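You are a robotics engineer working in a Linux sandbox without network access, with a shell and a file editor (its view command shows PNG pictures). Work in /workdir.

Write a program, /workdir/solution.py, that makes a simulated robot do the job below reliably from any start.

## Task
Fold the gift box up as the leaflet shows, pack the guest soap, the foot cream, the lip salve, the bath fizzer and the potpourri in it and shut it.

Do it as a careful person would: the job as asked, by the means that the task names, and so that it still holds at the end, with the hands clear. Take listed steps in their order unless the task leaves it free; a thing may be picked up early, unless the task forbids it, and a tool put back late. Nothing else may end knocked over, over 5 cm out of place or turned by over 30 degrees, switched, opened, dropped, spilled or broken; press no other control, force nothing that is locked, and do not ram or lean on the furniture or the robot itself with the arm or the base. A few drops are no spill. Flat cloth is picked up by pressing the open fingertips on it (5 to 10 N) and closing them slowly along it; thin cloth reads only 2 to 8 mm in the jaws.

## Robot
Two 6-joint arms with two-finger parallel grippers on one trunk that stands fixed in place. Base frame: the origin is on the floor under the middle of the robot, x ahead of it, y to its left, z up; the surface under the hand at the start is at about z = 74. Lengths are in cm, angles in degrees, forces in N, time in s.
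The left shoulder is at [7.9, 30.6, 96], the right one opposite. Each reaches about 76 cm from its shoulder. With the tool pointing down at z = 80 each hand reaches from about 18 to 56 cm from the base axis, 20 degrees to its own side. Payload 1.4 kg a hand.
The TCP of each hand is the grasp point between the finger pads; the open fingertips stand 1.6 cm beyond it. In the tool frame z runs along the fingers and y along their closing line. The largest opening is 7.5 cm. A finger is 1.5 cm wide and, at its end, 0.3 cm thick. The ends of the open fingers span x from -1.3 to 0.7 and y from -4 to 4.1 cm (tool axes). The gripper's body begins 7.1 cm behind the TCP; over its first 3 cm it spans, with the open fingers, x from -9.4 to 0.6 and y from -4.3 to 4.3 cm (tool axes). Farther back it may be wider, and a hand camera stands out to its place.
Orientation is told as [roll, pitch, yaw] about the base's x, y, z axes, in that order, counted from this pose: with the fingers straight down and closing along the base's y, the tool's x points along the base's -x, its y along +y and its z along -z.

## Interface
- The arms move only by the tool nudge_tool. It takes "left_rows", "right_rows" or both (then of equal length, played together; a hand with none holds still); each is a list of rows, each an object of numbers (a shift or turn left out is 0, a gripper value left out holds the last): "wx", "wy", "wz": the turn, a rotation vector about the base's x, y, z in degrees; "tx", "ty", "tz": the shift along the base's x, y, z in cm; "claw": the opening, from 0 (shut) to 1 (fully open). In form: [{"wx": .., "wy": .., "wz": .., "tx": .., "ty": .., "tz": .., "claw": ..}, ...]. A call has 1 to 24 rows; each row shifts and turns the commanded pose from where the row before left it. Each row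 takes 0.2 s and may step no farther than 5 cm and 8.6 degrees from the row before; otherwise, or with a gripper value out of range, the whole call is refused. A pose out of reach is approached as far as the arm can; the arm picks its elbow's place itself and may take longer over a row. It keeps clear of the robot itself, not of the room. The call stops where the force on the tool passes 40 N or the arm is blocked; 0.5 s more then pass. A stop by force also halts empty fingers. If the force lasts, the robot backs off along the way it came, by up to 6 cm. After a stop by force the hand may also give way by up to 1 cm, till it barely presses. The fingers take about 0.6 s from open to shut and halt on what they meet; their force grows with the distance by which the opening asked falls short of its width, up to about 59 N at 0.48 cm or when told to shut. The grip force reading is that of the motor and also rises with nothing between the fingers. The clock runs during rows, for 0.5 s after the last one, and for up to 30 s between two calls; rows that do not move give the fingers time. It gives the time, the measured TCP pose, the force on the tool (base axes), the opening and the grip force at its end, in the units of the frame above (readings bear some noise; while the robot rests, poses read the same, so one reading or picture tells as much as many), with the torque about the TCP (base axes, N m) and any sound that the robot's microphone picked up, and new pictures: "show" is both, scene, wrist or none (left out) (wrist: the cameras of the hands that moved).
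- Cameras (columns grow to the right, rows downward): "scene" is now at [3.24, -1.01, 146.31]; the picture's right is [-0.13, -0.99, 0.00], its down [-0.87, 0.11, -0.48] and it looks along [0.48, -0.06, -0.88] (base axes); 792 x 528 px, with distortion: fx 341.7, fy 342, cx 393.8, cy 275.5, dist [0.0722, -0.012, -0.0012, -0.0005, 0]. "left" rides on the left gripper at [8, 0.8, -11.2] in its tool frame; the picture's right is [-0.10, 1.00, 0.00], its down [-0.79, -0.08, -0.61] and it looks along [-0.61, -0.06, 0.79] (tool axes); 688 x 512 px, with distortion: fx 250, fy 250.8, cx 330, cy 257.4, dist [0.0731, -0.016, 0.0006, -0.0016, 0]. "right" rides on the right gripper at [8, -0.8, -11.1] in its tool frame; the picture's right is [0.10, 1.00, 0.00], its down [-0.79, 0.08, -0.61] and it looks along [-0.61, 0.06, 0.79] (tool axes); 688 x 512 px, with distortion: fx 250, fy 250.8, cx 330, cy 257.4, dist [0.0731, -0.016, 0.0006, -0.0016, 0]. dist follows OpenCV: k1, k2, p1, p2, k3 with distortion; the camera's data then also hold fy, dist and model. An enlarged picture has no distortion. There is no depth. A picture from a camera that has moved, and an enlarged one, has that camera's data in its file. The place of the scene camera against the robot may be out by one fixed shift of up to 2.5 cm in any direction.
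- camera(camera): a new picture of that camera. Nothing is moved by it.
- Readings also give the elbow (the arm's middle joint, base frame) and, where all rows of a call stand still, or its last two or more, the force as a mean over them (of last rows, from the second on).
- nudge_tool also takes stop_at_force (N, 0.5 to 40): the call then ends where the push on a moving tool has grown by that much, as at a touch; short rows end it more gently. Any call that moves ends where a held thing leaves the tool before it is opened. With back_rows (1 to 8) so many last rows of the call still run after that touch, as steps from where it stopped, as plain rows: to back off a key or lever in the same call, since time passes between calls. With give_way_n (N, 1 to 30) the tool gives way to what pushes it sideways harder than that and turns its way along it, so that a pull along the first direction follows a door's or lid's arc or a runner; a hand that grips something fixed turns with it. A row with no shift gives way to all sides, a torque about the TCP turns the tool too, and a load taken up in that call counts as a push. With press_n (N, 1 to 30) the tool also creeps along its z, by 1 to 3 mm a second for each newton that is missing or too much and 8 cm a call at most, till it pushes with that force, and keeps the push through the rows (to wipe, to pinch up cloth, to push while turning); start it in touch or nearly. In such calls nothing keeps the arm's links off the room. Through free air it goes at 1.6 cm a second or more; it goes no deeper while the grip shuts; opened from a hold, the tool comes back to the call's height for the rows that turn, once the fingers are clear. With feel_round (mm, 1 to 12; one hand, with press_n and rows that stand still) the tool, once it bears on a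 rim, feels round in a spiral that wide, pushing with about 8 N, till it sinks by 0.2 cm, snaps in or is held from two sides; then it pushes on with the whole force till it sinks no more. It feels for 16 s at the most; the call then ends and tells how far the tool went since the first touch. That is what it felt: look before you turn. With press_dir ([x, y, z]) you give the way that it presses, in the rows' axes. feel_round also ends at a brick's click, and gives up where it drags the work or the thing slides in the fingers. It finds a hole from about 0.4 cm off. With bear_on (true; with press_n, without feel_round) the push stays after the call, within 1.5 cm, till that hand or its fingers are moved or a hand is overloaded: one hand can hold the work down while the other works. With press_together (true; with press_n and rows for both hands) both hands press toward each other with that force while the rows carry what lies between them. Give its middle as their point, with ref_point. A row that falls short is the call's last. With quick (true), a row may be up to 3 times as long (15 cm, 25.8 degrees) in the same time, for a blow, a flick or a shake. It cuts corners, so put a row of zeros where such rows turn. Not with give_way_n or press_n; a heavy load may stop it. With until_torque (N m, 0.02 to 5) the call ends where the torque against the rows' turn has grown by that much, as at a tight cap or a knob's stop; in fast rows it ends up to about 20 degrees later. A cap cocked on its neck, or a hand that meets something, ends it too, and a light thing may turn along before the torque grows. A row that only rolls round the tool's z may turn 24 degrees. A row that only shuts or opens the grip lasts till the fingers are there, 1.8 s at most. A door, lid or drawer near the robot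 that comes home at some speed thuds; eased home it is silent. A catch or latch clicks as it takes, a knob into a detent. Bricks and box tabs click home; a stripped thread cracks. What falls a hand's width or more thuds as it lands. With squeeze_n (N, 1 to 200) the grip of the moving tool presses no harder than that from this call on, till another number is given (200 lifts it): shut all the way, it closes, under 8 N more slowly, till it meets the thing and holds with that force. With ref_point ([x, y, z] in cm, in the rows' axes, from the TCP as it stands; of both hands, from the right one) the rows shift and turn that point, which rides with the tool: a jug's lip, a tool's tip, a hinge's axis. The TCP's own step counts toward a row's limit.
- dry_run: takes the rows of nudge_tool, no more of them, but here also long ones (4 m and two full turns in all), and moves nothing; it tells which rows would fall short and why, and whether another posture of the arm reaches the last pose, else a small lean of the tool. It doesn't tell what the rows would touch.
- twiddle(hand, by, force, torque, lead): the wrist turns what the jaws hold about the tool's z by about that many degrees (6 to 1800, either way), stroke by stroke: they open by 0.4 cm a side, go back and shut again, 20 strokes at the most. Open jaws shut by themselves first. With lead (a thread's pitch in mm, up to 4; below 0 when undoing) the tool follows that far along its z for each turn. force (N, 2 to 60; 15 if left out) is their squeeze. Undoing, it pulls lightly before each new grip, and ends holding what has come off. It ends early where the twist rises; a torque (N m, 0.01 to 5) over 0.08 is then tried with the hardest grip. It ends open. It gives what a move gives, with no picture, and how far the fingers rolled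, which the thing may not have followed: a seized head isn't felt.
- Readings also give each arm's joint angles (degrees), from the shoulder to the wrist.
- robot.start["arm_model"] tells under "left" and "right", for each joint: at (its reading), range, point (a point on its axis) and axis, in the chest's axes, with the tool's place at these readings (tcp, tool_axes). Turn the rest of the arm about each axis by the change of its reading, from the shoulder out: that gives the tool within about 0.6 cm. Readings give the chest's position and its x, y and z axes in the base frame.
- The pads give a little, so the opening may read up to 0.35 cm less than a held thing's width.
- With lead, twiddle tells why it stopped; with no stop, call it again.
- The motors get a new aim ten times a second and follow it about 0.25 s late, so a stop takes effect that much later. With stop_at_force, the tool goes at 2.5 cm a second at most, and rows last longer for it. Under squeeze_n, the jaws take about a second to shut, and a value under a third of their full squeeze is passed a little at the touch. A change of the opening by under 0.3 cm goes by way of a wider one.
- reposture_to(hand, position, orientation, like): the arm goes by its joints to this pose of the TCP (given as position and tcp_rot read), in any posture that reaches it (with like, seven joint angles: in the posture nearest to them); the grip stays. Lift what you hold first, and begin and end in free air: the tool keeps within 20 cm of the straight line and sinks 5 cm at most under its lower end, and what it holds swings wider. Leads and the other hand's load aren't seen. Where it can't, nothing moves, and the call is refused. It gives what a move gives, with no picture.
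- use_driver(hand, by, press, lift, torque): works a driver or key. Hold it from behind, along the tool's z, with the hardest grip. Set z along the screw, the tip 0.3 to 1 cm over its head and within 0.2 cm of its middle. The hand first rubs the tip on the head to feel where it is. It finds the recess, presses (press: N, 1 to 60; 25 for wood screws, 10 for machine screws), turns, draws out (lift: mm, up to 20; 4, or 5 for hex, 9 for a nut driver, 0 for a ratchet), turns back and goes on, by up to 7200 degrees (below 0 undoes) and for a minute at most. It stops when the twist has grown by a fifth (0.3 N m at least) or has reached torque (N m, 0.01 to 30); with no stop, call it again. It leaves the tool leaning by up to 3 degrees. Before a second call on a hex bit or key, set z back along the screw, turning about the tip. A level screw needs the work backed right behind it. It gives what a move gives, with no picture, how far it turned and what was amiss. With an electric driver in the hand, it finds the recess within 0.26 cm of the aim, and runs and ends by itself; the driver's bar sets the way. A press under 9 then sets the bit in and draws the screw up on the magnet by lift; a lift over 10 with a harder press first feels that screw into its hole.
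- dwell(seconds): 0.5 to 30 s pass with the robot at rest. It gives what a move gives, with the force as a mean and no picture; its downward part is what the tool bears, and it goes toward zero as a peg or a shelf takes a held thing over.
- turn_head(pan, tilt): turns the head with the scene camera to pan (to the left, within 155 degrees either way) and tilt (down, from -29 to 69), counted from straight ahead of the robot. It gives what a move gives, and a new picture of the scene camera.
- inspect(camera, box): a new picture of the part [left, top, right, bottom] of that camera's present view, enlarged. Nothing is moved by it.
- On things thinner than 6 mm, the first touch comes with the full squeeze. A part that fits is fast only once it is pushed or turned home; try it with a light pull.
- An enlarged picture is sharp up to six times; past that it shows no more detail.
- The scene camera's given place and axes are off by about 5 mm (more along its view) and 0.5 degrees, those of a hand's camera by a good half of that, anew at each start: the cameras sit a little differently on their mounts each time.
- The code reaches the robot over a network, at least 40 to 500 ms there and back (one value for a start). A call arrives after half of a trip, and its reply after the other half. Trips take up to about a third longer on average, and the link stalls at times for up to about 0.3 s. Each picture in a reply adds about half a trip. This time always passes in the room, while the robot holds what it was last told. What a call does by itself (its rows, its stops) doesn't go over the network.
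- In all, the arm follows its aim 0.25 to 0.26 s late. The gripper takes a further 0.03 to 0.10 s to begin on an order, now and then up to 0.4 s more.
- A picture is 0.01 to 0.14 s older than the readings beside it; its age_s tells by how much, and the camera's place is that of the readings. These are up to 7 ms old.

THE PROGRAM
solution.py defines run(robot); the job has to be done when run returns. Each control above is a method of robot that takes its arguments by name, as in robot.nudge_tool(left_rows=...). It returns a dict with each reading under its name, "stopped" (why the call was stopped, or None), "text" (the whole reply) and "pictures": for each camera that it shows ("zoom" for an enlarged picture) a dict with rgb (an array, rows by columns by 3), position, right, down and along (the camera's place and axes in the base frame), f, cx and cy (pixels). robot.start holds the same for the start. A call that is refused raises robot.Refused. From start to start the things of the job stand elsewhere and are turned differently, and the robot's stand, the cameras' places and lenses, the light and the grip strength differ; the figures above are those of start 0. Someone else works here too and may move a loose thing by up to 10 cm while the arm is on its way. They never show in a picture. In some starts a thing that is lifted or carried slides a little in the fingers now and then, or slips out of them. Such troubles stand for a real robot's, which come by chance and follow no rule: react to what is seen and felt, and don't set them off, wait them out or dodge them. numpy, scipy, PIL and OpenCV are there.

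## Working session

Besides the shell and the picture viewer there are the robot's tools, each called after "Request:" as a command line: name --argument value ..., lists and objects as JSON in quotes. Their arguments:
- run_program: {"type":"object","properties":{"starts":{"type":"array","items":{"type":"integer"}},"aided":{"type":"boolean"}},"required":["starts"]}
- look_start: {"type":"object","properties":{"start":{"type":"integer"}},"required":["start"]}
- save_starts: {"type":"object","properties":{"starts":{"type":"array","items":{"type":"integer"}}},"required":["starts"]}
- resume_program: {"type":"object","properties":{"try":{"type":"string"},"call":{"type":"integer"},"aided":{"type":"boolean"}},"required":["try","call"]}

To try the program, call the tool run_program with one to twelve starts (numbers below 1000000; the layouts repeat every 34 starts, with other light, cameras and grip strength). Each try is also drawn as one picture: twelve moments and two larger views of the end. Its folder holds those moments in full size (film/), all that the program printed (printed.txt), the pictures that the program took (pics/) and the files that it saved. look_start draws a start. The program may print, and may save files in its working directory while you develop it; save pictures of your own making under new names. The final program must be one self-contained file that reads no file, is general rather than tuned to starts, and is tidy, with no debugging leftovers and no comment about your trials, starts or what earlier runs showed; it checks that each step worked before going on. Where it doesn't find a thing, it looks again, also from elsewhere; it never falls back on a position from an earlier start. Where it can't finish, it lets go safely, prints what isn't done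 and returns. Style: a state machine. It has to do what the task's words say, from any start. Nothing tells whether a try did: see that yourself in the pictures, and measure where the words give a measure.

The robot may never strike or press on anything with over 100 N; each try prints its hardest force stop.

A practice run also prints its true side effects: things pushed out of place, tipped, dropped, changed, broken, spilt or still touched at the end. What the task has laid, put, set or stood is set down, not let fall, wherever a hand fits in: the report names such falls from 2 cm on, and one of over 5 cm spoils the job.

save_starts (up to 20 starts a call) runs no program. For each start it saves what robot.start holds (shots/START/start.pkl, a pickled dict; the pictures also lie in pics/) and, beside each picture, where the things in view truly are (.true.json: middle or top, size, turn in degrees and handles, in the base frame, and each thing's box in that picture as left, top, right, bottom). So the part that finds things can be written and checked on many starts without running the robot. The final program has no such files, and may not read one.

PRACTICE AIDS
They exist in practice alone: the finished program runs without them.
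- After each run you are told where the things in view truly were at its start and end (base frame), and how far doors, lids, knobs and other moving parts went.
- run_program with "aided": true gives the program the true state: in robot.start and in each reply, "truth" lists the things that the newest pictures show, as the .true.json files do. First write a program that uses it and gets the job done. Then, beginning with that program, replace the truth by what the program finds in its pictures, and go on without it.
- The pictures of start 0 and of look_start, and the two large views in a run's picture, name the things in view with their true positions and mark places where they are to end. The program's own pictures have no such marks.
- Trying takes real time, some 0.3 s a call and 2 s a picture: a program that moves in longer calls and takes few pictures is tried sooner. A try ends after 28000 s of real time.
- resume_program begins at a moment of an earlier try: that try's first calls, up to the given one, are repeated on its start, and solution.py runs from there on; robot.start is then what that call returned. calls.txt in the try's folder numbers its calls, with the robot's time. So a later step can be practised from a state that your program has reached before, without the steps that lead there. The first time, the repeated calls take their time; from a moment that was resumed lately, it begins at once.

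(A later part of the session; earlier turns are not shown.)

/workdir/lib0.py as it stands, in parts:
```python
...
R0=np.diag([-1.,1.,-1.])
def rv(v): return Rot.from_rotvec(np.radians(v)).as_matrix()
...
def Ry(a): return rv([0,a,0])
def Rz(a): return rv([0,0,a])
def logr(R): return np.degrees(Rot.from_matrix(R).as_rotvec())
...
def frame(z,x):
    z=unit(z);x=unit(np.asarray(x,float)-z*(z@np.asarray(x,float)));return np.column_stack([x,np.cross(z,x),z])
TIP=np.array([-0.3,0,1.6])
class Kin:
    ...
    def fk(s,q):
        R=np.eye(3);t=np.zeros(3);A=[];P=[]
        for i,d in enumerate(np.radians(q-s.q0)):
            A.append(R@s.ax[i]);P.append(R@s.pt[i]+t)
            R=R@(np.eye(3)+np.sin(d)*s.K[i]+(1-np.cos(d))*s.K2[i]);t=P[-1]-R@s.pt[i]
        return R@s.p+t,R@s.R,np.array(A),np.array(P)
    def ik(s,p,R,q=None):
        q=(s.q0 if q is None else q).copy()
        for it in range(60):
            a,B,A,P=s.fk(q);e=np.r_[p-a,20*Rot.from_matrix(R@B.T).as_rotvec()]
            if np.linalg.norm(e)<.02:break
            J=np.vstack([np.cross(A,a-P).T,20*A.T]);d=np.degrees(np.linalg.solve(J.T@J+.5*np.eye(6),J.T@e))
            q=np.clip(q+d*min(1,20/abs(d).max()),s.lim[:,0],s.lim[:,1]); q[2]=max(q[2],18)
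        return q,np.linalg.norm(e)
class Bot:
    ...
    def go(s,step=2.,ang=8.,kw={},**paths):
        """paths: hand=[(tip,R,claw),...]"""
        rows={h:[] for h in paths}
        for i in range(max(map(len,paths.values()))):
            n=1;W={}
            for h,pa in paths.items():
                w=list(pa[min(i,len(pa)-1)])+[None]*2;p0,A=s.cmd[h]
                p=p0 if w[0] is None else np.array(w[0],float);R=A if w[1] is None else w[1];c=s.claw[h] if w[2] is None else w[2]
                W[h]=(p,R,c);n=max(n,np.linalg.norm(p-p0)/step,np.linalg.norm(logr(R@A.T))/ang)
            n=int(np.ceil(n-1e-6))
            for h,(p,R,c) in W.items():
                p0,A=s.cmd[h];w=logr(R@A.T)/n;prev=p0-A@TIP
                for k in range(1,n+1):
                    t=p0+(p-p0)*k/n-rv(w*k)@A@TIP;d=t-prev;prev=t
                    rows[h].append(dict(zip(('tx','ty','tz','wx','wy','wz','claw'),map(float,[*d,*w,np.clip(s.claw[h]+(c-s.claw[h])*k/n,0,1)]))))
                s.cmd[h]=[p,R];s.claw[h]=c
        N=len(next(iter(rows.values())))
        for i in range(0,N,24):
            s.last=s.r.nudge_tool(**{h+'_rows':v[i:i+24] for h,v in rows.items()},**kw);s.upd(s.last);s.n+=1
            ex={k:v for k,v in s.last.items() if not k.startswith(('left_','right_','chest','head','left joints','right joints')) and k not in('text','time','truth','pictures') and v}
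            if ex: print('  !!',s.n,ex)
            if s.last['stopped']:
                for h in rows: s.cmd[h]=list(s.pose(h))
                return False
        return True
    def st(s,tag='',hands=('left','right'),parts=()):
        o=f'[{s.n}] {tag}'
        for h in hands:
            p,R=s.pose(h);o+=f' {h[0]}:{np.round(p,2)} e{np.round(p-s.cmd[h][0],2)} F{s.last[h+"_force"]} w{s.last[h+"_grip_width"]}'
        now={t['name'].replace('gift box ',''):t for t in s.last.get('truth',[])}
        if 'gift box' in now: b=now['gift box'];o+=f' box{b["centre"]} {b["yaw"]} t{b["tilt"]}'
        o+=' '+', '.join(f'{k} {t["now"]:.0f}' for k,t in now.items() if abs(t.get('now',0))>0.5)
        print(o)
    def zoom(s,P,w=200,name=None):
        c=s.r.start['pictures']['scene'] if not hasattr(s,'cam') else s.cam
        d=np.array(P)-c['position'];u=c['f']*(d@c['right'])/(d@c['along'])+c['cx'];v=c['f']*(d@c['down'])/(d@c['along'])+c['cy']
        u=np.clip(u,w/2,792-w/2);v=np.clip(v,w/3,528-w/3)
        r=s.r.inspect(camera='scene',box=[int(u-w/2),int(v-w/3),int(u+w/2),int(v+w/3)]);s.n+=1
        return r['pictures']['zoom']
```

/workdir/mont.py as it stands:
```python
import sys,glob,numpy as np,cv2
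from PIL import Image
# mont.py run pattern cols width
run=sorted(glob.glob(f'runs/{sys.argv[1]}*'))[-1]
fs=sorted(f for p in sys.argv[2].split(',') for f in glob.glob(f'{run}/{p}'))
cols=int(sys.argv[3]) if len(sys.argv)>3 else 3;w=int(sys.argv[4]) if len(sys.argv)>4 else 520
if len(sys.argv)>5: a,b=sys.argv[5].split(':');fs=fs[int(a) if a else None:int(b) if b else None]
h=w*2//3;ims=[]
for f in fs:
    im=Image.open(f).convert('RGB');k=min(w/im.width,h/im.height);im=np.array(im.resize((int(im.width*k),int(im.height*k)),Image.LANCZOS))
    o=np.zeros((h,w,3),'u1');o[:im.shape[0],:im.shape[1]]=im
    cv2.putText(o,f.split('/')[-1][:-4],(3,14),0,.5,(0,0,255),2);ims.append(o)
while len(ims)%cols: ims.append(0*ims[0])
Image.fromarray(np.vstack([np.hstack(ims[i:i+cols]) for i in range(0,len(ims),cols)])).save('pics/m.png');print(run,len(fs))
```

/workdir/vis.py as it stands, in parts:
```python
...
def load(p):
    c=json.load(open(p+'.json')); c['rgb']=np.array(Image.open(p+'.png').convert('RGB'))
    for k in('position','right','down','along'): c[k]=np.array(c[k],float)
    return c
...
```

```bash
cd /workdir; cat > last.sh <<'E'
cat $(ls -d /workdir/runs/* | tail -${1:-1} | head -1)/printed.txt
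E
sh last.sh
```

```text
[1]  l:[42.78 -3.68 76.78] e[ 0.21 -0.18  0.78] F[2.9, -2.7, 0.2] w0.0 r:[ 42.43 -29.89  76.42] e[ 0.31 -0.39  0.42] F[0.4, -0.7, 2.1] w0.0 box[42.5, -7.5, 74.1] -1.0 t0 
[2] 1 l:[42.73 -3.62 75.8 ] e[ 0.16 -0.12  0.8 ] F[1.3, -1.1, 2.7] w0.0 r:[ 42.33 -29.87  75.32] e[ 0.21 -0.38  0.32] F[-0.3, 0.0, 2.0] w0.0 box[42.5, -7.5, 74.1] -1.0 t0 
[3] 0.5 l:[42.72 -3.59 75.23] e[ 0.15 -0.09  0.73] F[-0.2, -0.3, 2.6] w0.0 r:[ 42.32 -29.84  74.75] e[ 0.2  -0.35  0.25] F[-0.5, -1.3, 2.1] w0.0 box[42.5, -7.5, 74.1] -1.0 t0 
[4] 0 l:[42.79 -3.64 74.75] e[ 0.22 -0.14  0.75] F[0.1, 0.2, 1.8] w0.0 r:[ 42.3  -29.74  74.37] e[ 0.18 -0.25  0.37] F[0.0, -1.4, 2.7] w0.0 box[42.5, -7.5, 74.1] -1.0 t0 
[5] -0.5 l:[42.78 -3.62 74.33] e[ 0.21 -0.12  0.83] F[-0.8, 0.0, 3.2] w0.0 r:[ 42.32 -29.76  74.33] e[ 0.2  -0.26  0.83] F[-1.2, -1.0, 4.4] w0.0 box[42.5, -7.5, 74.1] -1.0 t0 
[6] -1 l:[42.78 -3.7  74.26] e[ 0.21 -0.2   1.26] F[-4.3, 2.2, 4.3] w0.0 r:[ 42.32 -29.75  74.34] e[ 0.2  -0.26  0.84] F[-1.0, -0.8, 4.3] w0.0 box[42.5, -7.6, 74.1] -1.0 t0 
[7] -21 l:[42.78 -3.71 74.28] e[ 0.21 -0.21  1.28] F[-2.8, 2.3, 4.4] w0.0 r:[ 42.38 -29.69  74.32] e[ 0.25 -1.2   0.82] F[2.1, -7.1, 5.0] w0.0 box[42.5, -7.6, 74.1] -1.0 t0 
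[8] -20.5 l:[42.79 -3.71 74.28] e[ 0.22 -0.21  1.28] F[-3.4, 2.2, 3.9] w0.0 r:[ 42.38 -29.61  74.37] e[ 0.23 -1.61  0.87] F[2.0, -8.7, 5.7] w0.0 box[42.5, -7.6, 74.1] -1.0 t0 
[9] -20 l:[42.79 -3.71 74.28] e[ 0.22 -0.21  1.28] F[-2.6, 0.9, 4.8] w0.0 r:[ 42.44 -29.52  74.34] e[ 0.29 -2.02  0.84] F[3.0, -10.4, 6.3] w0.0 box[42.5, -7.6, 74.1] -1.0 t0 
[10] -19.5 l:[42.79 -3.72 74.28] e[ 0.22 -0.22  1.28] F[-4.2, 1.9, 4.9] w0.0 r:[ 42.53 -29.21  74.3 ] e[ 0.37 -2.22  0.8 ] F[1.7, -10.5, 8.0] w0.0 box[42.5, -7.6, 74.1] -1.0 t0 
[11] -19 l:[42.79 -3.72 74.28] e[ 0.22 -0.22  1.28] F[-4.6, 1.7, 3.3] w0.0 r:[ 42.66 -29.01  74.32] e[ 0.49 -2.51  0.82] F[3.5, -10.4, 5.4] w0.0 box[42.5, -7.6, 74.1] -1.0 t0 
[12] -18.5 l:[42.79 -3.73 74.28] e[ 0.22 -0.23  1.28] F[-3.7, 1.4, 3.8] w0.0 r:[ 42.79 -28.72  74.35] e[ 0.61 -2.72  0.85] F[1.6, -9.7, 7.6] w0.0 box[42.5, -7.6, 74.1] -1.0 t0 
[13] -18 l:[42.79 -3.73 74.28] e[ 0.22 -0.23  1.28] F[-3.2, 1.0, 4.1] w0.0 r:[ 43.24 -27.61  74.38] e[ 1.06 -2.12  0.88] F[1.2, -5.5, 3.8] w0.0 box[42.5, -7.6, 74.1] -1.0 t0 
[15] (-18, 0) r:[ 43.26 -27.51  74.38] e[ 1.08 -2.01  0.38] F[2.3, -7.7, 4.9] w0.0 box[42.5, -7.6, 74.1] -1.0 t0 
[16] (-18, 0.5) r:[ 43.24 -27.49  74.42] e[ 1.05 -1.99 -0.08] F[4.0, -7.6, 1.6] w0.0 box[42.5, -7.6, 74.1] -1.0 t0 
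[17] (-18, 1) r:[ 43.21 -27.44  74.46] e[ 1.02 -1.94 -0.54] F[4.2, -7.5, 0.1] w0.0 box[42.6, -7.6, 74.1] -1.0 t0 
[18] (-17.5, 1.5) r:[ 42.92 -26.88  74.48] e[ 0.72 -1.88 -1.02] F[3.7, -6.0, -1.6] w0.0 box[42.8, -7.1, 74.1] -1.0 t0 
[19] (-17, 2) r:[ 42.44 -24.69  75.34] e[ 0.24 -0.2  -0.66] F[6.2, -2.9, -3.4] w0.0 box[42.8, -6.8, 74.1] -1.0 t0 
[20] (-16, 3) r:[ 42.45 -23.86  76.51] e[ 0.23 -0.36 -0.49] F[5.6, -1.3, -2.4] w0.0 box[42.8, -6.8, 74.1] -1.0 t0 
[21] (-15.3, 3.5) r:[ 42.39 -23.22  77.02] e[ 0.16 -0.42 -0.48] F[3.9, -1.2, -2.4] w0.0 box[42.8, -6.8, 74.1] -1.0 t0 
[22] (-20, 3.5) r:[ 42.2  -27.37  77.54] e[0.05 0.13 0.04] F[-5.1, 3.4, 1.8] w0.0 box[42.8, -6.8, 74.1] -1.0 t0 
[23] (-14, 3.5) r:[ 42.25 -21.69  76.99] e[-0.01 -0.2  -0.51] F[4.7, -1.2, -3.2] w0.0 box[42.8, -6.8, 74.1] -1.0 t0 
[24] (-20, 3.5) r:[ 42.09 -27.53  77.62] e[-0.06 -0.04  0.12] F[-5.5, 1.5, 1.7] w0.0 box[42.8, -6.8, 74.1] -1.0 t0 
[25] (-12.5, 3.5) r:[ 42.18 -20.18  77.08] e[-0.11 -0.18 -0.42] F[5.5, -1.7, -2.1] w0.0 box[42.8, -6.9, 74.1] -1.0 t0 
[26] (-20, 3.5) r:[ 42.05 -27.43  77.42] e[-0.1   0.06 -0.08] F[-6.6, 3.1, 1.9] w0.0 box[42.8, -6.9, 74.1] -1.0 t0 
[27] (-11, 3) r:[ 42.2  -18.68  76.63] e[-0.11 -0.18 -0.37] F[4.6, -1.3, -1.7] w0.0 box[42.8, -6.9, 74.1] -1.0 t0 
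[28] (-20, 3.5) r:[ 42.1  -27.47  77.58] e[-0.05  0.02  0.08] F[-5.6, 2.8, 2.1] w0.0 box[42.8, -6.9, 74.1] -1.0 t0 
[29] (-11, 3) r:[ 42.16 -18.62  76.54] e[-0.15 -0.12 -0.46] F[4.2, -1.5, -1.7] w0.0 box[42.8, -6.9, 74.1] -1.0 t0 
[30] (-11, 1.5) r:[ 42.62 -18.57  76.2 ] e[ 0.32 -0.07  0.7 ] F[-1.6, -0.9, 2.5] w0.0 box[42.8, -6.9, 74.1] -1.0 t0 
[31] (-17, 4.5) r:[ 41.76 -24.48  77.69] e[-0.44  0.02 -0.81] F[0.3, 0.2, -2.6] w0.0 box[42.8, -6.9, 74.1] -1.0 t0 
Traceback (most recent call last):
  File "solution.py", line 22, in run
    robot.dwell(seconds=10);b.go(right=[()],kw=dict(show='scene'));b.st('',[])
                            ~~~~^^^^^^^^^^^^^^^^^^^^^^^^^^^^^^^^^^
  File "/workdir/lib0.py", line 52, in go
    p=p0 if w[0] is None else np.array(w[0],float);R=A if w[1] is None else w[1];c=s.claw[h] if w[2] is None else w[2]
                                                                                                ~^^^
IndexError: list index out of range
```

```bash
cd /workdir; python3 mont.py 005 'pics/*zoom.png' 2 792
```

```text
runs/005_start9 2
```

View /workdir/pics/m.png

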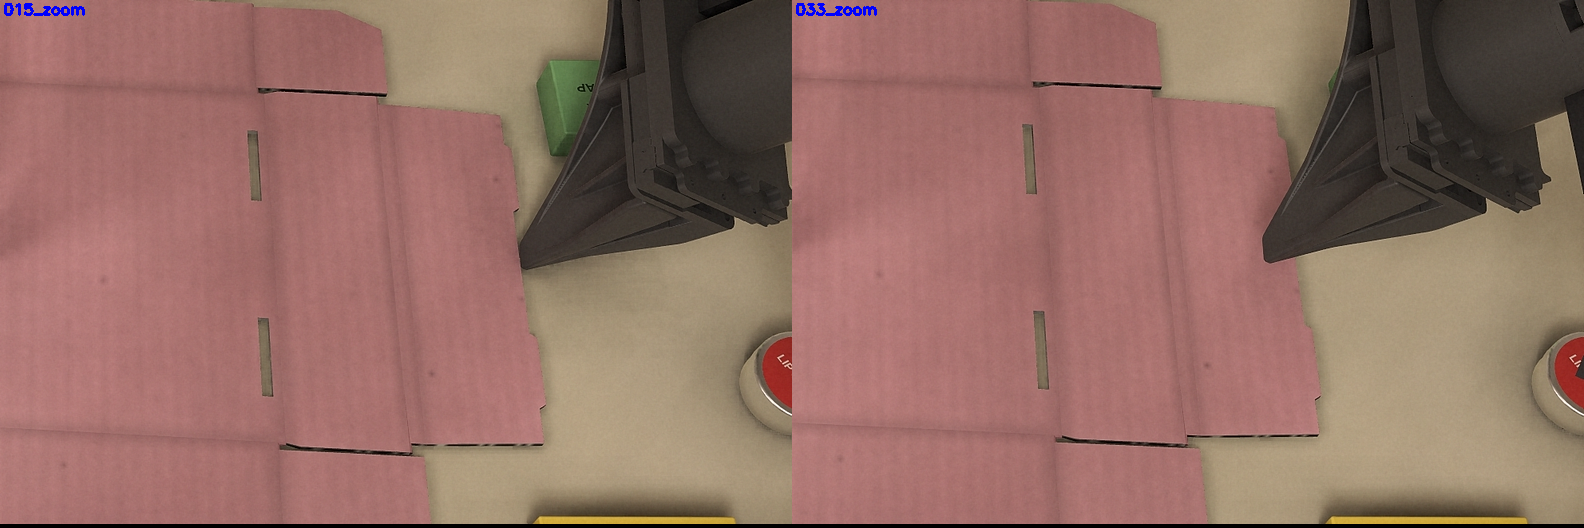

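```bash
cd /workdir; sed -i 's/+\[None\]\*2;/+[None]*3;/' lib0.py
cat >> lib0.py <<'E'
import builtins
_f=None
def print(*a):
    global _f
    if _f is None: _f=open('log.txt','w')
    builtins.print(*a,file=_f,flush=True)
E
cat > last.sh <<'E'
for d in $(ls -d /workdir/runs/* | tail -${1:-1}); do echo "== $d"; cat $d/log.txt 2>/dev/null; tail -n 12 $d/printed.txt; done
E
cat > solution.py <<'E'
import sys; sys.path.insert(0,'/workdir')
from lib0 import *
def run(robot):
    b=Bot(robot)
    def BF():
        t=b.T['gift box'];return np.array(t['centre'][:2]+[74.]),Rz(t['yaw'])
    c,B=BF()
    W=lambda *p:c+B@np.array(p,float)
    F=lambda z,x:B@frame(z,x)
    RL=F([0.1,-.5,-.85],[-1,0,0])
    RR=F([0.0,.5,-.85],[-1,0,0])
    o=RR[:,1]*3.75
    b.go(left=[(W(0,4,10),RL,0),(W(0,4,2),)],right=[(W(0,-21,10)+o,RR,1),(W(0,-21,2)+o,)],step=3);b.st()
    for z in (0,-.5,-2.5):
        b.go(left=[(W(0,4,z),)],right=[(W(0,-21,max(z,-.7))+o,)]);b.st(z)
    for y,z in ((-18.5,-.7),(-18.5,0),(-18.5,.5),(-18.5,1),(-18.5,1.5),(-18,2),(-17,3),(-16,3.5),(-21,3.5)):
        b.go(right=[(W(0,y,z)+o,)],step=.5);b.st((y,z),['right'])
        if z in(2,3.5):b.zoom(W(0,-15,2),160)
    for y,z in ((-21,2),(-16,2.5),(-21,2),(-14,3.5),(-20,3.5),(-12.5,3.5),(-20,3.5),(-11,3),(-20,3.5),(-9.5,3),(-20,3),(-8,3),(-20,3),(-6.5,3),(-17,4.5)):
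        b.go(right=[(W(0,y,z),None,0)],step=1);b.st((y,z),['right'])
    b.zoom(W(0,-15,2),160)
    for i in range(3):
        robot.dwell(seconds=10);b.go(right=[()]);b.st('',[])
E
```

```text
(no output)
```

Request:
run_program --starts '[9]' --aided true

```text
start 9: the program ran to its end; ended at 98 s after 38 calls; force stops 0; side effects: gift is still touched; picture: runs/006_start9/film.png
truly, at the start (base frame, cm): gift box middle [42.5, -7.5, 74.1], turned -1.0 degrees; guest soap middle [50.3, -32.5, 75.0], turned 91.0 degrees; gift box inside top [42.5, -7.4, 74.3], turned -1.0 degrees; foot cream middle [28.8, -29.9, 75.0], turned -88.0 degrees; lip salve middle [36.9, -38.0, 74.8], turned -151.0 degrees; bath fizzer middle [32.7, 35.5, 75.0], turned -148.0 degrees; potpourri middle [57.0, 28.7, 75.0], turned -102.0 degrees; gift box left back ear middle [31.6, 4.4, 74.1], turned to 0.0 degrees (shut 90.0, open 0.0); gift box left side middle [31.3, -7.3, 74.1], turned to 0.0 degrees (shut 90.0, open 0.0); gift box left lid wing middle [32.8, 16.0, 74.1], turned to 0.0 degrees (shut 90.0, open 0.0); gift box back wall middle [42.8, 4.2, 74.1], turned to -0.0 degrees (shut 90.0, open 0.0); gift box lid middle [43.0, 15.4, 74.1], turned to 0.0 degrees (shut 90.0, open 0.0); gift box left front ear middle [31.1, -19.0, 74.1], turned to -0.0 degrees (shut 90.0, open 0.0); gift box right back ear middle [54.0, 3.9, 74.1], turned to 0.0 degrees (shut 90.0, open 0.0); gift box front wall middle [42.3, -19.3, 74.1], turned to -0.0 degrees (shut 90.0, open 0.0); gift box lid flap middle [43.2, 26.1, 74.1], turned to 0.0 degrees (shut 90.0, open 0.0)
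truly, at the end (base frame, cm): gift box middle [42.9, -8.0, 74.1], turned -1.0 degrees; guest soap middle [50.3, -32.5, 75.0], turned 91.0 degrees; gift box inside top [42.9, -7.8, 74.3], turned -1.0 degrees; foot cream middle [28.8, -29.9, 75.0], turned -88.0 degrees; lip salve middle [36.9, -38.0, 74.8], turned -151.0 degrees; bath fizzer middle [32.7, 35.5, 75.0], turned -148.0 degrees; potpourri middle [57.0, 28.7, 75.0], turned -102.0 degrees; gift box inner wall middle [42.6, -25.4, 74.2], turned to -0.0 degrees (shut 90.0, open 0.0); gift box wall top middle [42.6, -22.6, 74.2], turned to -0.0 degrees (shut 90.0, open 0.0); gift box front wall middle [42.7, -19.7, 74.1], turned to -0.0 degrees (shut 90.0, open 0.0); gift box back wall middle [43.2, 3.7, 74.1], turned to 0.0 degrees (shut 90.0, open 0.0); gift box left side middle [31.7, -7.8, 74.2], turned to 0.0 degrees (shut 90.0, open 0.0); gift box right side middle [54.1, -8.2, 74.2], turned to 0.0 degrees (shut 90.0, open 0.0); gift box left front ear middle [31.5, -19.5, 74.2], turned to -0.0 degrees (shut 90.0, open 0.0); gift box left back ear middle [32.0, 3.9, 74.2], turned to 0.0 degrees (shut 90.0, open 0.0); gift box right back ear middle [54.4, 3.5, 74.2], turned to 0.0 degrees (shut 90.0, open 0.0)
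truly, parts that move: gift box left back ear turns from 90 (shut) to 0 (open) degrees: 0 at the start, 0 to 0 on the way, 0 at the end; gift box left side turns from 90 (shut) to 0 (open) degrees: 0 at the start, 0 to 0 on the way, 0 at the end; gift box left lid wing turns from 90 (shut) to 0 (open) degrees: 0 at the start, 0 to 0 on the way, 0 at the end; gift box back wall turns from 90 (shut) to 0 (open) degrees: -0 at the start, -0 to -0 on the way, 0 at the end; gift box lid turns from 90 (shut) to 0 (open) degrees: 0 at the start, 0 to 0 on the way, 0 at the end; gift box left front ear turns from 90 (shut) to 0 (open) degrees: -0 at the start, -0 to -0 on the way, -0 at the end; gift box right back ear turns from 90 (shut) to 0 (open) degrees: 0 at the start, 0 to 0 on the way, 0 at the end; gift box front wall turns from 90 (shut) to 0 (open) degrees: -0 at the start, -0 to -0 on the way, -0 at the end
```

```bash
cd /workdir; sh last.sh; python3 mont.py 0 'pics/*zoom.png' 2 500
```

```text
== /workdir/runs/006_start9
[1]  l:[42.86 -3.86 76.57] e[ 0.29 -0.36  0.57] F[0.7, -2.0, 1.3] w0.0 r:[ 42.56 -25.64  78.39] e[ 0.37 -0.37  0.49] F[-0.7, -0.4, 2.2] w7.5 box[42.5, -7.5, 74.1] -1.0 t0 
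[2] 0 l:[42.75 -3.79 74.62] e[ 0.19 -0.28  0.62] F[1.0, -1.2, 2.7] w0.0 r:[ 42.48 -25.58  76.21] e[ 0.29 -0.31  0.31] F[-1.2, -0.1, 2.1] w7.5 box[42.5, -7.5, 74.1] -1.0 t0 
[3] -0.5 l:[42.87 -3.8  74.33] e[ 0.3  -0.3   0.83] F[-1.1, 0.1, 3.9] w0.0 r:[ 42.52 -25.56  76.1 ] e[ 0.33 -0.29  0.7 ] F[1.3, -2.0, 3.4] w7.5 box[42.5, -7.5, 74.1] -1.0 t0 
[4] -2.5 l:[43.2  -4.28 74.22] e[ 0.63 -0.78  2.72] F[-1.4, 1.8, 7.2] w0.0 r:[ 42.53 -25.57  76.09] e[ 0.34 -0.3   0.89] F[-0.5, -0.6, 3.9] w7.5 box[42.8, -8.0, 74.1] -1.0 t0 
[5] (-18.5, -0.7) r:[ 42.68 -25.27  75.87] e[ 0.44 -2.51  0.67] F[3.3, -9.0, 6.0] w7.5 box[42.9, -8.0, 74.1] -1.0 t0 
[6] (-18.5, 0) r:[ 42.65 -24.16  75.96] e[ 0.41 -1.39  0.06] F[4.3, -4.1, 3.0] w7.5 box[42.9, -7.9, 74.1] -1.0 t0 
[7] (-18.5, 0.5) r:[ 42.61 -24.16  76.  ] e[ 0.38 -1.39 -0.4 ] F[4.5, -4.2, 0.5] w7.5 box[42.9, -7.9, 74.1] -1.0 t0 
[8] (-18.5, 1) r:[ 42.5  -24.13  76.03] e[ 0.27 -1.36 -0.87] F[6.0, -3.4, -2.2] w7.5 box[42.9, -7.9, 74.1] -1.0 t0 
[9] (-18.5, 1.5) r:[ 42.37 -23.34  76.71] e[ 0.14 -0.57 -0.69] F[3.0, -0.9, -2.1] w7.5 box[42.9, -7.9, 74.1] -1.0 t0 
[10] (-18, 2) r:[ 42.35 -22.63  77.17] e[ 0.11 -0.37 -0.73] F[2.3, -0.9, -3.0] w7.5 box[42.9, -7.9, 74.1] -1.0 t0 
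[12] (-17, 3) r:[ 42.22 -21.77  78.05] e[-0.04 -0.51 -0.86] F[2.2, -1.5, -3.5] w7.5 box[42.9, -7.9, 74.1] -1.0 t0 
[13] (-16, 3.5) r:[ 42.36 -20.72  78.79] e[ 0.08 -0.46 -0.61] F[-0.2, -1.7, -1.2] w7.5 box[42.9, -7.9, 74.1] -1.0 t0 
[15] (-21, 3.5) r:[ 42.14 -25.34  79.34] e[-0.05 -0.08 -0.06] F[-4.2, 1.3, -0.1] w7.5 box[42.9, -7.9, 74.1] -1.0 t0 
[17] (-21, 2) r:[ 41.9  -28.3   76.44] e[-0.24  0.2   0.44] F[-3.8, 2.6, 0.9] w0.0 box[42.9, -7.9, 74.1] -1.0 t0 
[18] (-16, 2.5) r:[ 42.11 -23.8   76.02] e[-0.11 -0.3  -0.48] F[4.9, -1.5, -2.3] w0.0 box[42.9, -7.9, 74.1] -1.0 t0 
[19] (-21, 2) r:[ 42.19 -28.36  76.08] e[0.06 0.14 0.08] F[-5.2, 2.9, 1.9] w0.0 box[42.9, -7.9, 74.1] -1.0 t0 
[20] (-14, 3.5) r:[ 42.2  -21.88  77.09] e[-0.05 -0.38 -0.41] F[5.2, -1.5, -1.7] w0.0 box[42.9, -7.9, 74.1] -1.0 t0 
[21] (-20, 3.5) r:[ 42.33 -27.44  77.71] e[0.18 0.06 0.21] F[-8.6, 2.5, 1.4] w0.0 box[42.9, -7.9, 74.1] -1.0 t0 
[22] (-12.5, 3.5) r:[ 42.2  -20.31  77.09] e[-0.08 -0.31 -0.41] F[3.3, -1.5, -1.8] w0.0 box[42.9, -7.9, 74.1] -1.0 t0 
[23] (-20, 3.5) r:[ 42.16 -27.51  77.69] e[ 0.01 -0.01  0.19] F[-5.6, 2.6, 1.2] w0.0 box[42.9, -7.9, 74.1] -1.0 t0 
[24] (-11, 3) r:[ 42.27 -18.74  76.48] e[-0.04 -0.24 -0.52] F[1.3, -0.9, -1.0] w0.0 box[42.9, -7.9, 74.1] -1.0 t0 
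[25] (-20, 3.5) r:[ 42.21 -27.52  77.67] e[ 0.06 -0.02  0.17] F[-4.0, 1.7, 0.1] w0.0 box[42.9, -7.9, 74.1] -1.0 t0 
[26] (-9.5, 3) r:[ 42.38 -17.27  76.61] e[ 0.04 -0.27 -0.39] F[2.7, -1.0, -0.6] w0.0 box[42.9, -7.9, 74.1] -1.0 t0 
[27] (-20, 3) r:[ 42.11 -27.48  77.06] e[-0.04  0.02  0.06] F[-5.7, 2.8, 1.0] w0.0 box[42.9, -7.9, 74.1] -1.0 t0 
[28] (-8, 3) r:[ 42.12 -15.79  76.68] e[-0.24 -0.29 -0.32] F[-1.0, -0.3, -0.7] w0.0 box[42.9, -7.9, 74.1] -1.0 t0 
[29] (-20, 3) r:[ 42.21 -27.6   77.12] e[ 0.06 -0.1   0.12] F[-4.8, 2.9, 1.2] w0.0 box[42.9, -8.0, 74.1] -1.0 t0 
[30] (-6.5, 3) r:[ 42.03 -14.31  76.64] e[-0.35 -0.31 -0.36] F[-3.6, -1.0, -0.8] w0.0 box[42.9, -8.0, 74.1] -1.0 t0 
[31] (-17, 4.5) r:[ 41.72 -24.44  77.81] e[-0.48  0.06 -0.69] F[-2.1, 1.0, -2.4] w0.0 box[42.9, -8.0, 74.1] -1.0 t0 
[33]  box[42.9, -8.0, 74.1] -1.0 t0 
[34]  box[42.9, -8.0, 74.1] -1.0 t0 
[35]  box[42.9, -8.0, 74.1] -1.0 t0 
runs/006_start9 4
```

```bash
cd /workdir; cat > solution.py <<'E'
import sys,pickle; sys.path.insert(0,'/workdir')
from lib0 import *
def run(robot):
    b=Bot(robot);rng=np.random.default_rng(0);D=[]
    for i in range(60):
        w={h:[([36+rng.uniform(-7,7),s*(26+rng.uniform(-7,7)),84+rng.uniform(-3,6)],rv(rng.uniform(-20,20,3))@Ry(-10)@R0)] for h,s in(('left',1),('right',-1))}
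        b.go(**w)
        r=robot.dwell(seconds=1);r.pop('pictures',None)
        D.append(({h:list(v) for h,v in b.cmd.items()},b.last,r))
    pickle.dump((robot.start,D),open('d.pkl','wb'))
E
cat > sysid.py <<'E'
import pickle,glob,sys
from lib0 import *
from builtins import print
np.set_printoptions(precision=2,suppress=True,linewidth=150)
for f in sorted(glob.glob('runs/*/d.pkl')):
  st,D=pickle.load(open(f,'rb'));print(f)
  for h in('left','right'):
    K=Kin(st['arm_model'][h],np.array(st['chest position']));E=[];T=[];S=[];qp=K.q0;fe=[]
    for cmd,r0,r in D:
        q=np.array(r[h+'_joint angles'])[[0,1,3,4,5,6]];p,R=cmd[h];qc,_=K.ik(p-R@TIP,R,q)
        a,B,A,P=K.fk(q);J=np.vstack([np.cross(A,a-P).T/100,A.T]);fe.append(a-r[h+'_position'])
        T.append(J.T@np.r_[r[h+'_force'],r[h+'_ft_torque']]);E.append(q-qc);S.append(np.clip((qc-qp)/3,-1,1));qp=qc
    E,T,S=map(np.array,(E,T,S));print(h,'fk err',np.std(fe,0))
    for j in range(6):
        k=np.polyfit(np.radians(E[:,j]),T[:,j],1);g=np.polyfit(S[:,j],E[:,j],1)
        print(j,'kp,off',k,'res %.2f'%np.std(T[:,j]-np.polyval(k,np.radians(E[:,j]))),' lag,bias deg',g,'res %.2f'%np.std(E[:,j]-np.polyval(g,S[:,j])))
E
```

```text
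(no output)
```

Request:
run_program --starts '[9,0]' --aided true

```text
start 9: the program ran to its end; ended at 228 s after 120 calls; force stops 0; side effects: none; picture: runs/007_start9/film.png
truly, at the start (base frame, cm): gift box middle [42.5, -7.5, 74.1], turned -1.0 degrees; guest soap middle [50.3, -32.5, 75.0], turned 91.0 degrees; gift box inside top [42.5, -7.4, 74.3], turned -1.0 degrees; foot cream middle [28.8, -29.9, 75.0], turned -88.0 degrees; lip salve middle [36.9, -38.0, 74.8], turned -151.0 degrees; bath fizzer middle [32.7, 35.5, 75.0], turned -148.0 degrees; potpourri middle [57.0, 28.7, 75.0], turned -102.0 degrees; gift box left back ear middle [31.6, 4.4, 74.1], turned to 0.0 degrees (shut 90.0, open 0.0); gift box left side middle [31.3, -7.3, 74.1], turned to 0.0 degrees (shut 90.0, open 0.0); gift box left lid wing middle [32.8, 16.0, 74.1], turned to 0.0 degrees (shut 90.0, open 0.0); gift box back wall middle [42.8, 4.2, 74.1], turned to -0.0 degrees (shut 90.0, open 0.0); gift box lid middle [43.0, 15.4, 74.1], turned to 0.0 degrees (shut 90.0, open 0.0); gift box left front ear middle [31.1, -19.0, 74.1], turned to -0.0 degrees (shut 90.0, open 0.0); gift box right back ear middle [54.0, 3.9, 74.1], turned to 0.0 degrees (shut 90.0, open 0.0); gift box front wall middle [42.3, -19.3, 74.1], turned to -0.0 degrees (shut 90.0, open 0.0); gift box lid flap middle [43.2, 26.1, 74.1], turned to 0.0 degrees (shut 90.0, open 0.0)
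truly, at the end (base frame, cm): gift box middle [42.5, -7.5, 74.1], turned -1.0 degrees; guest soap middle [50.3, -32.5, 75.0], turned 91.0 degrees; gift box inside top [42.5, -7.4, 74.3], turned -1.0 degrees; foot cream middle [28.8, -29.9, 75.0], turned -88.0 degrees; lip salve middle [36.9, -38.0, 74.8], turned -151.0 degrees; bath fizzer middle [32.7, 35.5, 75.0], turned -148.0 degrees; potpourri middle [57.0, 28.7, 75.0], turned -102.0 degrees; gift box inner wall middle [42.1, -25.0, 74.1], turned to 0.0 degrees (shut 90.0, open 0.0); gift box lid flap middle [43.2, 26.1, 74.1], turned to 0.0 degrees (shut 90.0, open 0.0); gift box wall top middle [42.2, -22.1, 74.1], turned to -0.0 degrees (shut 90.0, open 0.0); gift box front wall middle [42.3, -19.3, 74.1], turned to -0.0 degrees (shut 90.0, open 0.0); gift box left lid wing middle [32.8, 16.0, 74.1], turned to 0.0 degrees (shut 90.0, open 0.0); gift box lid middle [43.0, 15.4, 74.1], turned to 0.0 degrees (shut 90.0, open 0.0); gift box left front ear middle [31.1, -19.0, 74.1], turned to -0.0 degrees (shut 90.0, open 0.0); gift box right front ear middle [53.4, -19.5, 74.1], turned to -0.0 degrees (shut 90.0, open 0.0); gift box right lid wing middle [53.2, 15.5, 74.1], turned to 0.0 degrees (shut 90.0, open 0.0)
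truly, parts that move: gift box left back ear turns from 90 (shut) to 0 (open) degrees: 0 at the start, 0 to 0 on the way, 0 at the end; gift box left side turns from 90 (shut) to 0 (open) degrees: 0 at the start, 0 to 0 on the way, 0 at the end; gift box left lid wing turns from 90 (shut) to 0 (open) degrees: 0 at the start, 0 to 0 on the way, 0 at the end; gift box back wall turns from 90 (shut) to 0 (open) degrees: -0 at the start, -0 to -0 on the way, -0 at the end; gift box lid turns from 90 (shut) to 0 (open) degrees: 0 at the start, 0 to 0 on the way, 0 at the end; gift box left front ear turns from 90 (shut) to 0 (open) degrees: -0 at the start, -0 to -0 on the way, -0 at the end; gift box right back ear turns from 90 (shut) to 0 (open) degrees: 0 at the start, 0 to 0 on the way, 0 at the end; gift box front wall turns from 90 (shut) to 0 (open) degrees: -0 at the start, -0 to -0 on the way, -0 at the end

start 0: the program ran to its end; ended at 199 s after 120 calls; force stops 0; side effects: none; picture: runs/007_start0/film.png
truly, at the start (base frame, cm): gift box middle [42.8, -14.4, 74.1], turned -22.0 degrees; guest soap middle [36.8, -38.8, 75.0], turned -4.0 degrees; gift box inside top [42.8, -14.3, 74.3], turned -22.0 degrees; foot cream middle [54.9, -48.8, 75.0], turned -142.0 degrees; lip salve middle [57.5, -39.0, 74.8], turned -171.0 degrees; bath fizzer middle [49.0, 37.0, 75.0], turned 44.0 degrees; potpourri middle [28.2, 11.4, 75.0], turned 17.0 degrees; gift box inner wall middle [36.2, -30.6, 74.1], turned to 0.0 degrees (shut 90.0, open 0.0); gift box wall top middle [37.3, -28.0, 74.1], turned to -0.0 degrees (shut 90.0, open 0.0); gift box front wall middle [38.4, -25.3, 74.1], turned to -0.0 degrees (shut 90.0, open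 0.0); gift box left front ear middle [28.0, -21.1, 74.1], turned to -0.0 degrees (shut 90.0, open 0.0); gift box right front ear middle [48.7, -29.5, 74.1], turned to -0.0 degrees (shut 90.0, open 0.0); gift box left side middle [32.4, -10.2, 74.1], turned to 0.0 degrees (shut 90.0, open 0.0); gift box right side middle [53.2, -18.6, 74.1], turned to 0.0 degrees (shut 90.0, open 0.0); gift box left lid wing middle [42.0, 11.0, 74.1], turned to 0.0 degrees (shut 90.0, open 0.0); gift box back wall middle [47.1, -3.5, 74.1], turned to -0.0 degrees (shut 90.0, open 0.0)
truly, at the end (base frame, cm): gift box middle [42.8, -14.4, 74.1], turned -22.0 degrees; guest soap middle [36.8, -38.8, 75.0], turned -4.0 degrees; gift box inside top [42.8, -14.3, 74.3], turned -22.0 degrees; foot cream middle [54.9, -48.8, 75.0], turned -142.0 degrees; lip salve middle [57.5, -39.0, 74.8], turned -171.0 degrees; bath fizzer middle [49.0, 37.0, 75.0], turned 44.0 degrees; potpourri middle [28.2, 11.4, 75.0], turned 17.0 degrees; gift box wall top middle [37.3, -28.0, 74.1], turned to -0.0 degrees (shut 90.0, open 0.0); gift box front wall middle [38.4, -25.3, 74.1], turned to -0.0 degrees (shut 90.0, open 0.0); gift box inner wall middle [36.2, -30.6, 74.1], turned to 0.0 degrees (shut 90.0, open 0.0); gift box right front ear middle [48.7, -29.5, 74.1], turned to -0.0 degrees (shut 90.0, open 0.0); gift box right side middle [53.2, -18.6, 74.1], turned to 0.0 degrees (shut 90.0, open 0.0); gift box left front ear middle [28.0, -21.1, 74.1], turned to -0.0 degrees (shut 90.0, open 0.0); gift box left lid wing middle [42.0, 11.0, 74.1], turned to 0.0 degrees (shut 90.0, open 0.0); gift box lid flap middle [55.4, 16.8, 74.1], turned to 0.0 degrees (shut 90.0, open 0.0); gift box left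 side middle [32.4, -10.2, 74.1], turned to 0.0 degrees (shut 90.0, open 0.0)
truly, parts that move: gift box inner wall turns from 90 (shut) to 0 (open) degrees: 0 at the start, 0 to 0 on the way, 0 at the end; gift box wall top turns from 90 (shut) to 0 (open) degrees: -0 at the start, -0 to -0 on the way, -0 at the end; gift box front wall turns from 90 (shut) to 0 (open) degrees: -0 at the start, -0 to -0 on the way, -0 at the end; gift box left front ear turns from 90 (shut) to 0 (open) degrees: -0 at the start, -0 to -0 on the way, -0 at the end; gift box right front ear turns from 90 (shut) to 0 (open) degrees: -0 at the start, -0 to -0 on the way, -0 at the end; gift box left side turns from 90 (shut) to 0 (open) degrees: 0 at the start, 0 to 0 on the way, 0 at the end; gift box right side turns from 90 (shut) to 0 (open) degrees: 0 at the start, 0 to 0 on the way, 0 at the end; gift box left lid wing turns from 90 (shut) to 0 (open) degrees: 0 at the start, 0 to 0 on the way, 0 at the end
```

```bash
cd /workdir; sh last.sh 2; python3 sysid.py
```

```text
== /workdir/runs/007_start0
== /workdir/runs/007_start9
runs/007_start0/d.pkl
left fk err [0.02 0.02 0.02]
0 kp,off [26.74 -0.01] res 0.25  lag,bias deg [-0.33 -0.01] res 0.16
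1 kp,off [-29.25   0.04] res 0.33  lag,bias deg [-0.62 -0.04] res 0.32
2 kp,off [95.49 -0.19] res 0.83  lag,bias deg [-0.63  0.24] res 0.32
3 kp,off [-58.47  -0.11] res 0.82  lag,bias deg [-0.41 -0.14] res 0.27
4 kp,off [-0.28  0.01] res 0.13  lag,bias deg [-0.52  0.03] res 0.15
5 kp,off [5.42 0.  ] res 0.05  lag,bias deg [-0.48 -0.05] res 0.20
right fk err [0.03 0.02 0.02]
0 kp,off [29.01  0.05] res 0.27  lag,bias deg [-0.19 -0.11] res 0.24
1 kp,off [-21.26   0.04] res 0.41  lag,bias deg [-0.61 -0.12] res 0.32
2 kp,off [106.25  -0.21] res 0.66  lag,bias deg [-0.57  0.25] res 0.29
3 kp,off [-52.83   0.  ] res 0.71  lag,bias deg [-0.5 -0.2] res 0.24
4 kp,off [-3.96  0.01] res 0.14  lag,bias deg [-0.36 -0.11] res 0.21
5 kp,off [ 7.69 -0.  ] res 0.07  lag,bias deg [-0.45 -0.06] res 0.27
runs/007_start9/d.pkl
left fk err [0.02 0.02 0.02]
0 kp,off [29.33 -0.05] res 0.23  lag,bias deg [-0.3   0.11] res 0.15
1 kp,off [-25.56   0.1 ] res 0.34  lag,bias deg [-0.66  0.02] res 0.31
2 kp,off [98.07  0.01] res 0.75  lag,bias deg [-0.59  0.11] res 0.37
3 kp,off [-57.11  -0.02] res 0.81  lag,bias deg [-0.42 -0.03] res 0.28
4 kp,off [0.22 0.01] res 0.14  lag,bias deg [-0.49  0.07] res 0.16
5 kp,off [7.62 0.01] res 0.05  lag,bias deg [-0.39 -0.09] res 0.16
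right fk err [0.02 0.02 0.02]
0 kp,off [37.32  0.03] res 0.29  lag,bias deg [-0.26 -0.06] res 0.21
1 kp,off [-23.48  -0.  ] res 0.44  lag,bias deg [-0.64 -0.18] res 0.29
2 kp,off [109.96  -0.28] res 0.69  lag,bias deg [-0.56  0.26] res 0.30
3 kp,off [-61.26  -0.01] res 0.72  lag,bias deg [-0.43 -0.15] res 0.29
4 kp,off [-2.58  0.02] res 0.15  lag,bias deg [-0.41 -0.11] res 0.21
5 kp,off [ 8.12 -0.02] res 0.06  lag,bias deg [-0.33  0.04] res 0.25
```

```bash
cd /workdir; cat > sysid.py <<'E'
import pickle,glob,sys
from lib0 import *
from builtins import print
np.set_printoptions(precision=2,suppress=True,linewidth=150)
for f in sorted(glob.glob('runs/*/d.pkl')):
  st,D=pickle.load(open(f,'rb'));print(f)
  for h in('left','right'):
    K=Kin(st['arm_model'][h],np.array(st['chest position']));X=[];Y=[];X2=[];X3=[];Y3=[];E=[];S=[];qp=K.q0;pp=None
    for cmd,r0,r in D:
        q=np.array(r[h+'_joint angles'])[[0,1,3,4,5,6]];p,R=cmd[h];qc,_=K.ik(p-R@TIP,R,q)
        a,B,A,P=K.fk(q);J=np.vstack([np.cross(A,a-P).T/100,A.T])
        M=np.linalg.inv(J.T)*np.radians(q-qc)
        X.append(M[:3]);Y.append(r[h+'_force']);X2.append(np.linalg.pinv(J[:3].T)*np.radians(q-qc));X3.append(M[3:]);Y3.append(r[h+'_ft_torque'])
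        if pp is not None:
            R1=rv(0.1*logr(pp[1]@R.T))@R;q1,_=K.ik(p*.9+.1*pp[0]-R1@TIP,R1,q);E.append(q-qc);S.append(qc-q1)
        pp=(p,R)
    for x,y in((X,Y),(X2,Y),(X3,Y3)):
        x=np.vstack(x);y=np.ravel(y);k=np.linalg.lstsq(x,y,rcond=None)[0];print(h,k,np.std(y-x@k),np.std(y))
    E,S=np.array(E),np.array(S)
    print('  lag',np.array([[np.mean(E[S[:,j]*s>.4,j]) for j in range(6)] for s in(1,-1)]).ravel(),np.array([np.std(E[S[:,j]>.4,j]) for j in range(6)]))
E
python3 sysid.py; ls -la --time-style=full-iso runs/007_start9 | head -12
```

```text
runs/007_start0/d.pkl
left [30.71 54.09 25.5   1.65  6.45  2.33] 1.1369303102829968 2.5467599241214534
left [ 33.78  29.6  162.29  23.23   3.72  70.36] 1.4837299530800334 2.5467599241214534
left [-2.02  2.35 -1.51  3.4   4.92  3.42] 0.029939144275796532 0.05197729205036455
  lag [-0.34 -0.68 -0.39 -0.55 -0.48 -0.58  0.27  0.62  0.88  0.28  0.57  0.42] [0.11 0.3  0.27 0.26 0.15 0.16]
right [21.2  40.69 33.21  1.06 -6.55  4.46] 1.0536193395723004 2.3601419579610874
right [ 13.82  25.61 164.08   4.13 -24.63  79.91] 1.2339495370509825 2.3601419579610874
right [-5.26  1.27 -1.92  4.05  5.06  3.56] 0.03347537865380872 0.04957457905911949
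  lag [-0.26 -0.67 -0.31 -0.69 -0.48 -0.51  0.08  0.53  0.84  0.36  0.28  0.46] [0.22 0.3  0.29 0.21 0.16 0.2 ]
runs/007_start9/d.pkl
left [26.86 48.15 29.05  1.19 22.62  3.68] 1.1181025252675583 2.499421167558502
left [ 39.1   27.23 157.51   7.35   8.5   79.57] 1.4073601421479451 2.499421167558502
left [-4.36  1.2  -1.15  3.4   5.32  5.18] 0.029045568419034964 0.05120390127883655
  lag [-0.18 -0.66 -0.56 -0.45 -0.41 -0.48  0.41  0.8   0.71  0.38  0.58  0.29] [0.15 0.22 0.31 0.34 0.15 0.15]
right [27.2  41.86 31.98  0.21  0.83  1.43] 1.1682663198177063 2.4752912286570776
right [ 33.07  25.51 161.38   3.12 -10.65  83.28] 1.3893909253544832 2.4752912286570776
right [-4.5   0.54 -0.89  3.66  4.67  2.91] 0.03014968575946844 0.04514653781347147
  lag [-0.29 -0.75 -0.33 -0.61 -0.53 -0.32  0.19  0.52  0.86  0.32  0.34  0.41] [0.2  0.32 0.28 0.28 0.18 0.15]
total 5284
drwxr-xr-x 4 agent agent    4096 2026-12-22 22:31:22.392682330 +0000 .
drwxr-xr-x 9 agent agent    4096 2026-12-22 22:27:17.916673394 +0000 ..
-rw-r--r-- 1 agent agent    2297 1970-01-01 00:00:00.000000000 +0000 calls.txt
-rw-r--r-- 1 agent agent 3980327 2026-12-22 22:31:05.168681700 +0000 d.pkl
drwxr-xr-x 2 agent agent    4096 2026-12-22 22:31:22.284682326 +0000 film
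-rw-r--r-- 1 agent agent 1401207 1970-01-01 00:00:00.000000000 +0000 film.png
drwxr-xr-x 2 agent agent    4096 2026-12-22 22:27:18.602310954 +0000 pics
-rw-r--r-- 1 agent agent       0 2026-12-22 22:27:18.481143442 +0000 printed.txt
-rw-r--r-- 1 agent agent     511 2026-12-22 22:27:17.926537205 +0000 solution.py
```

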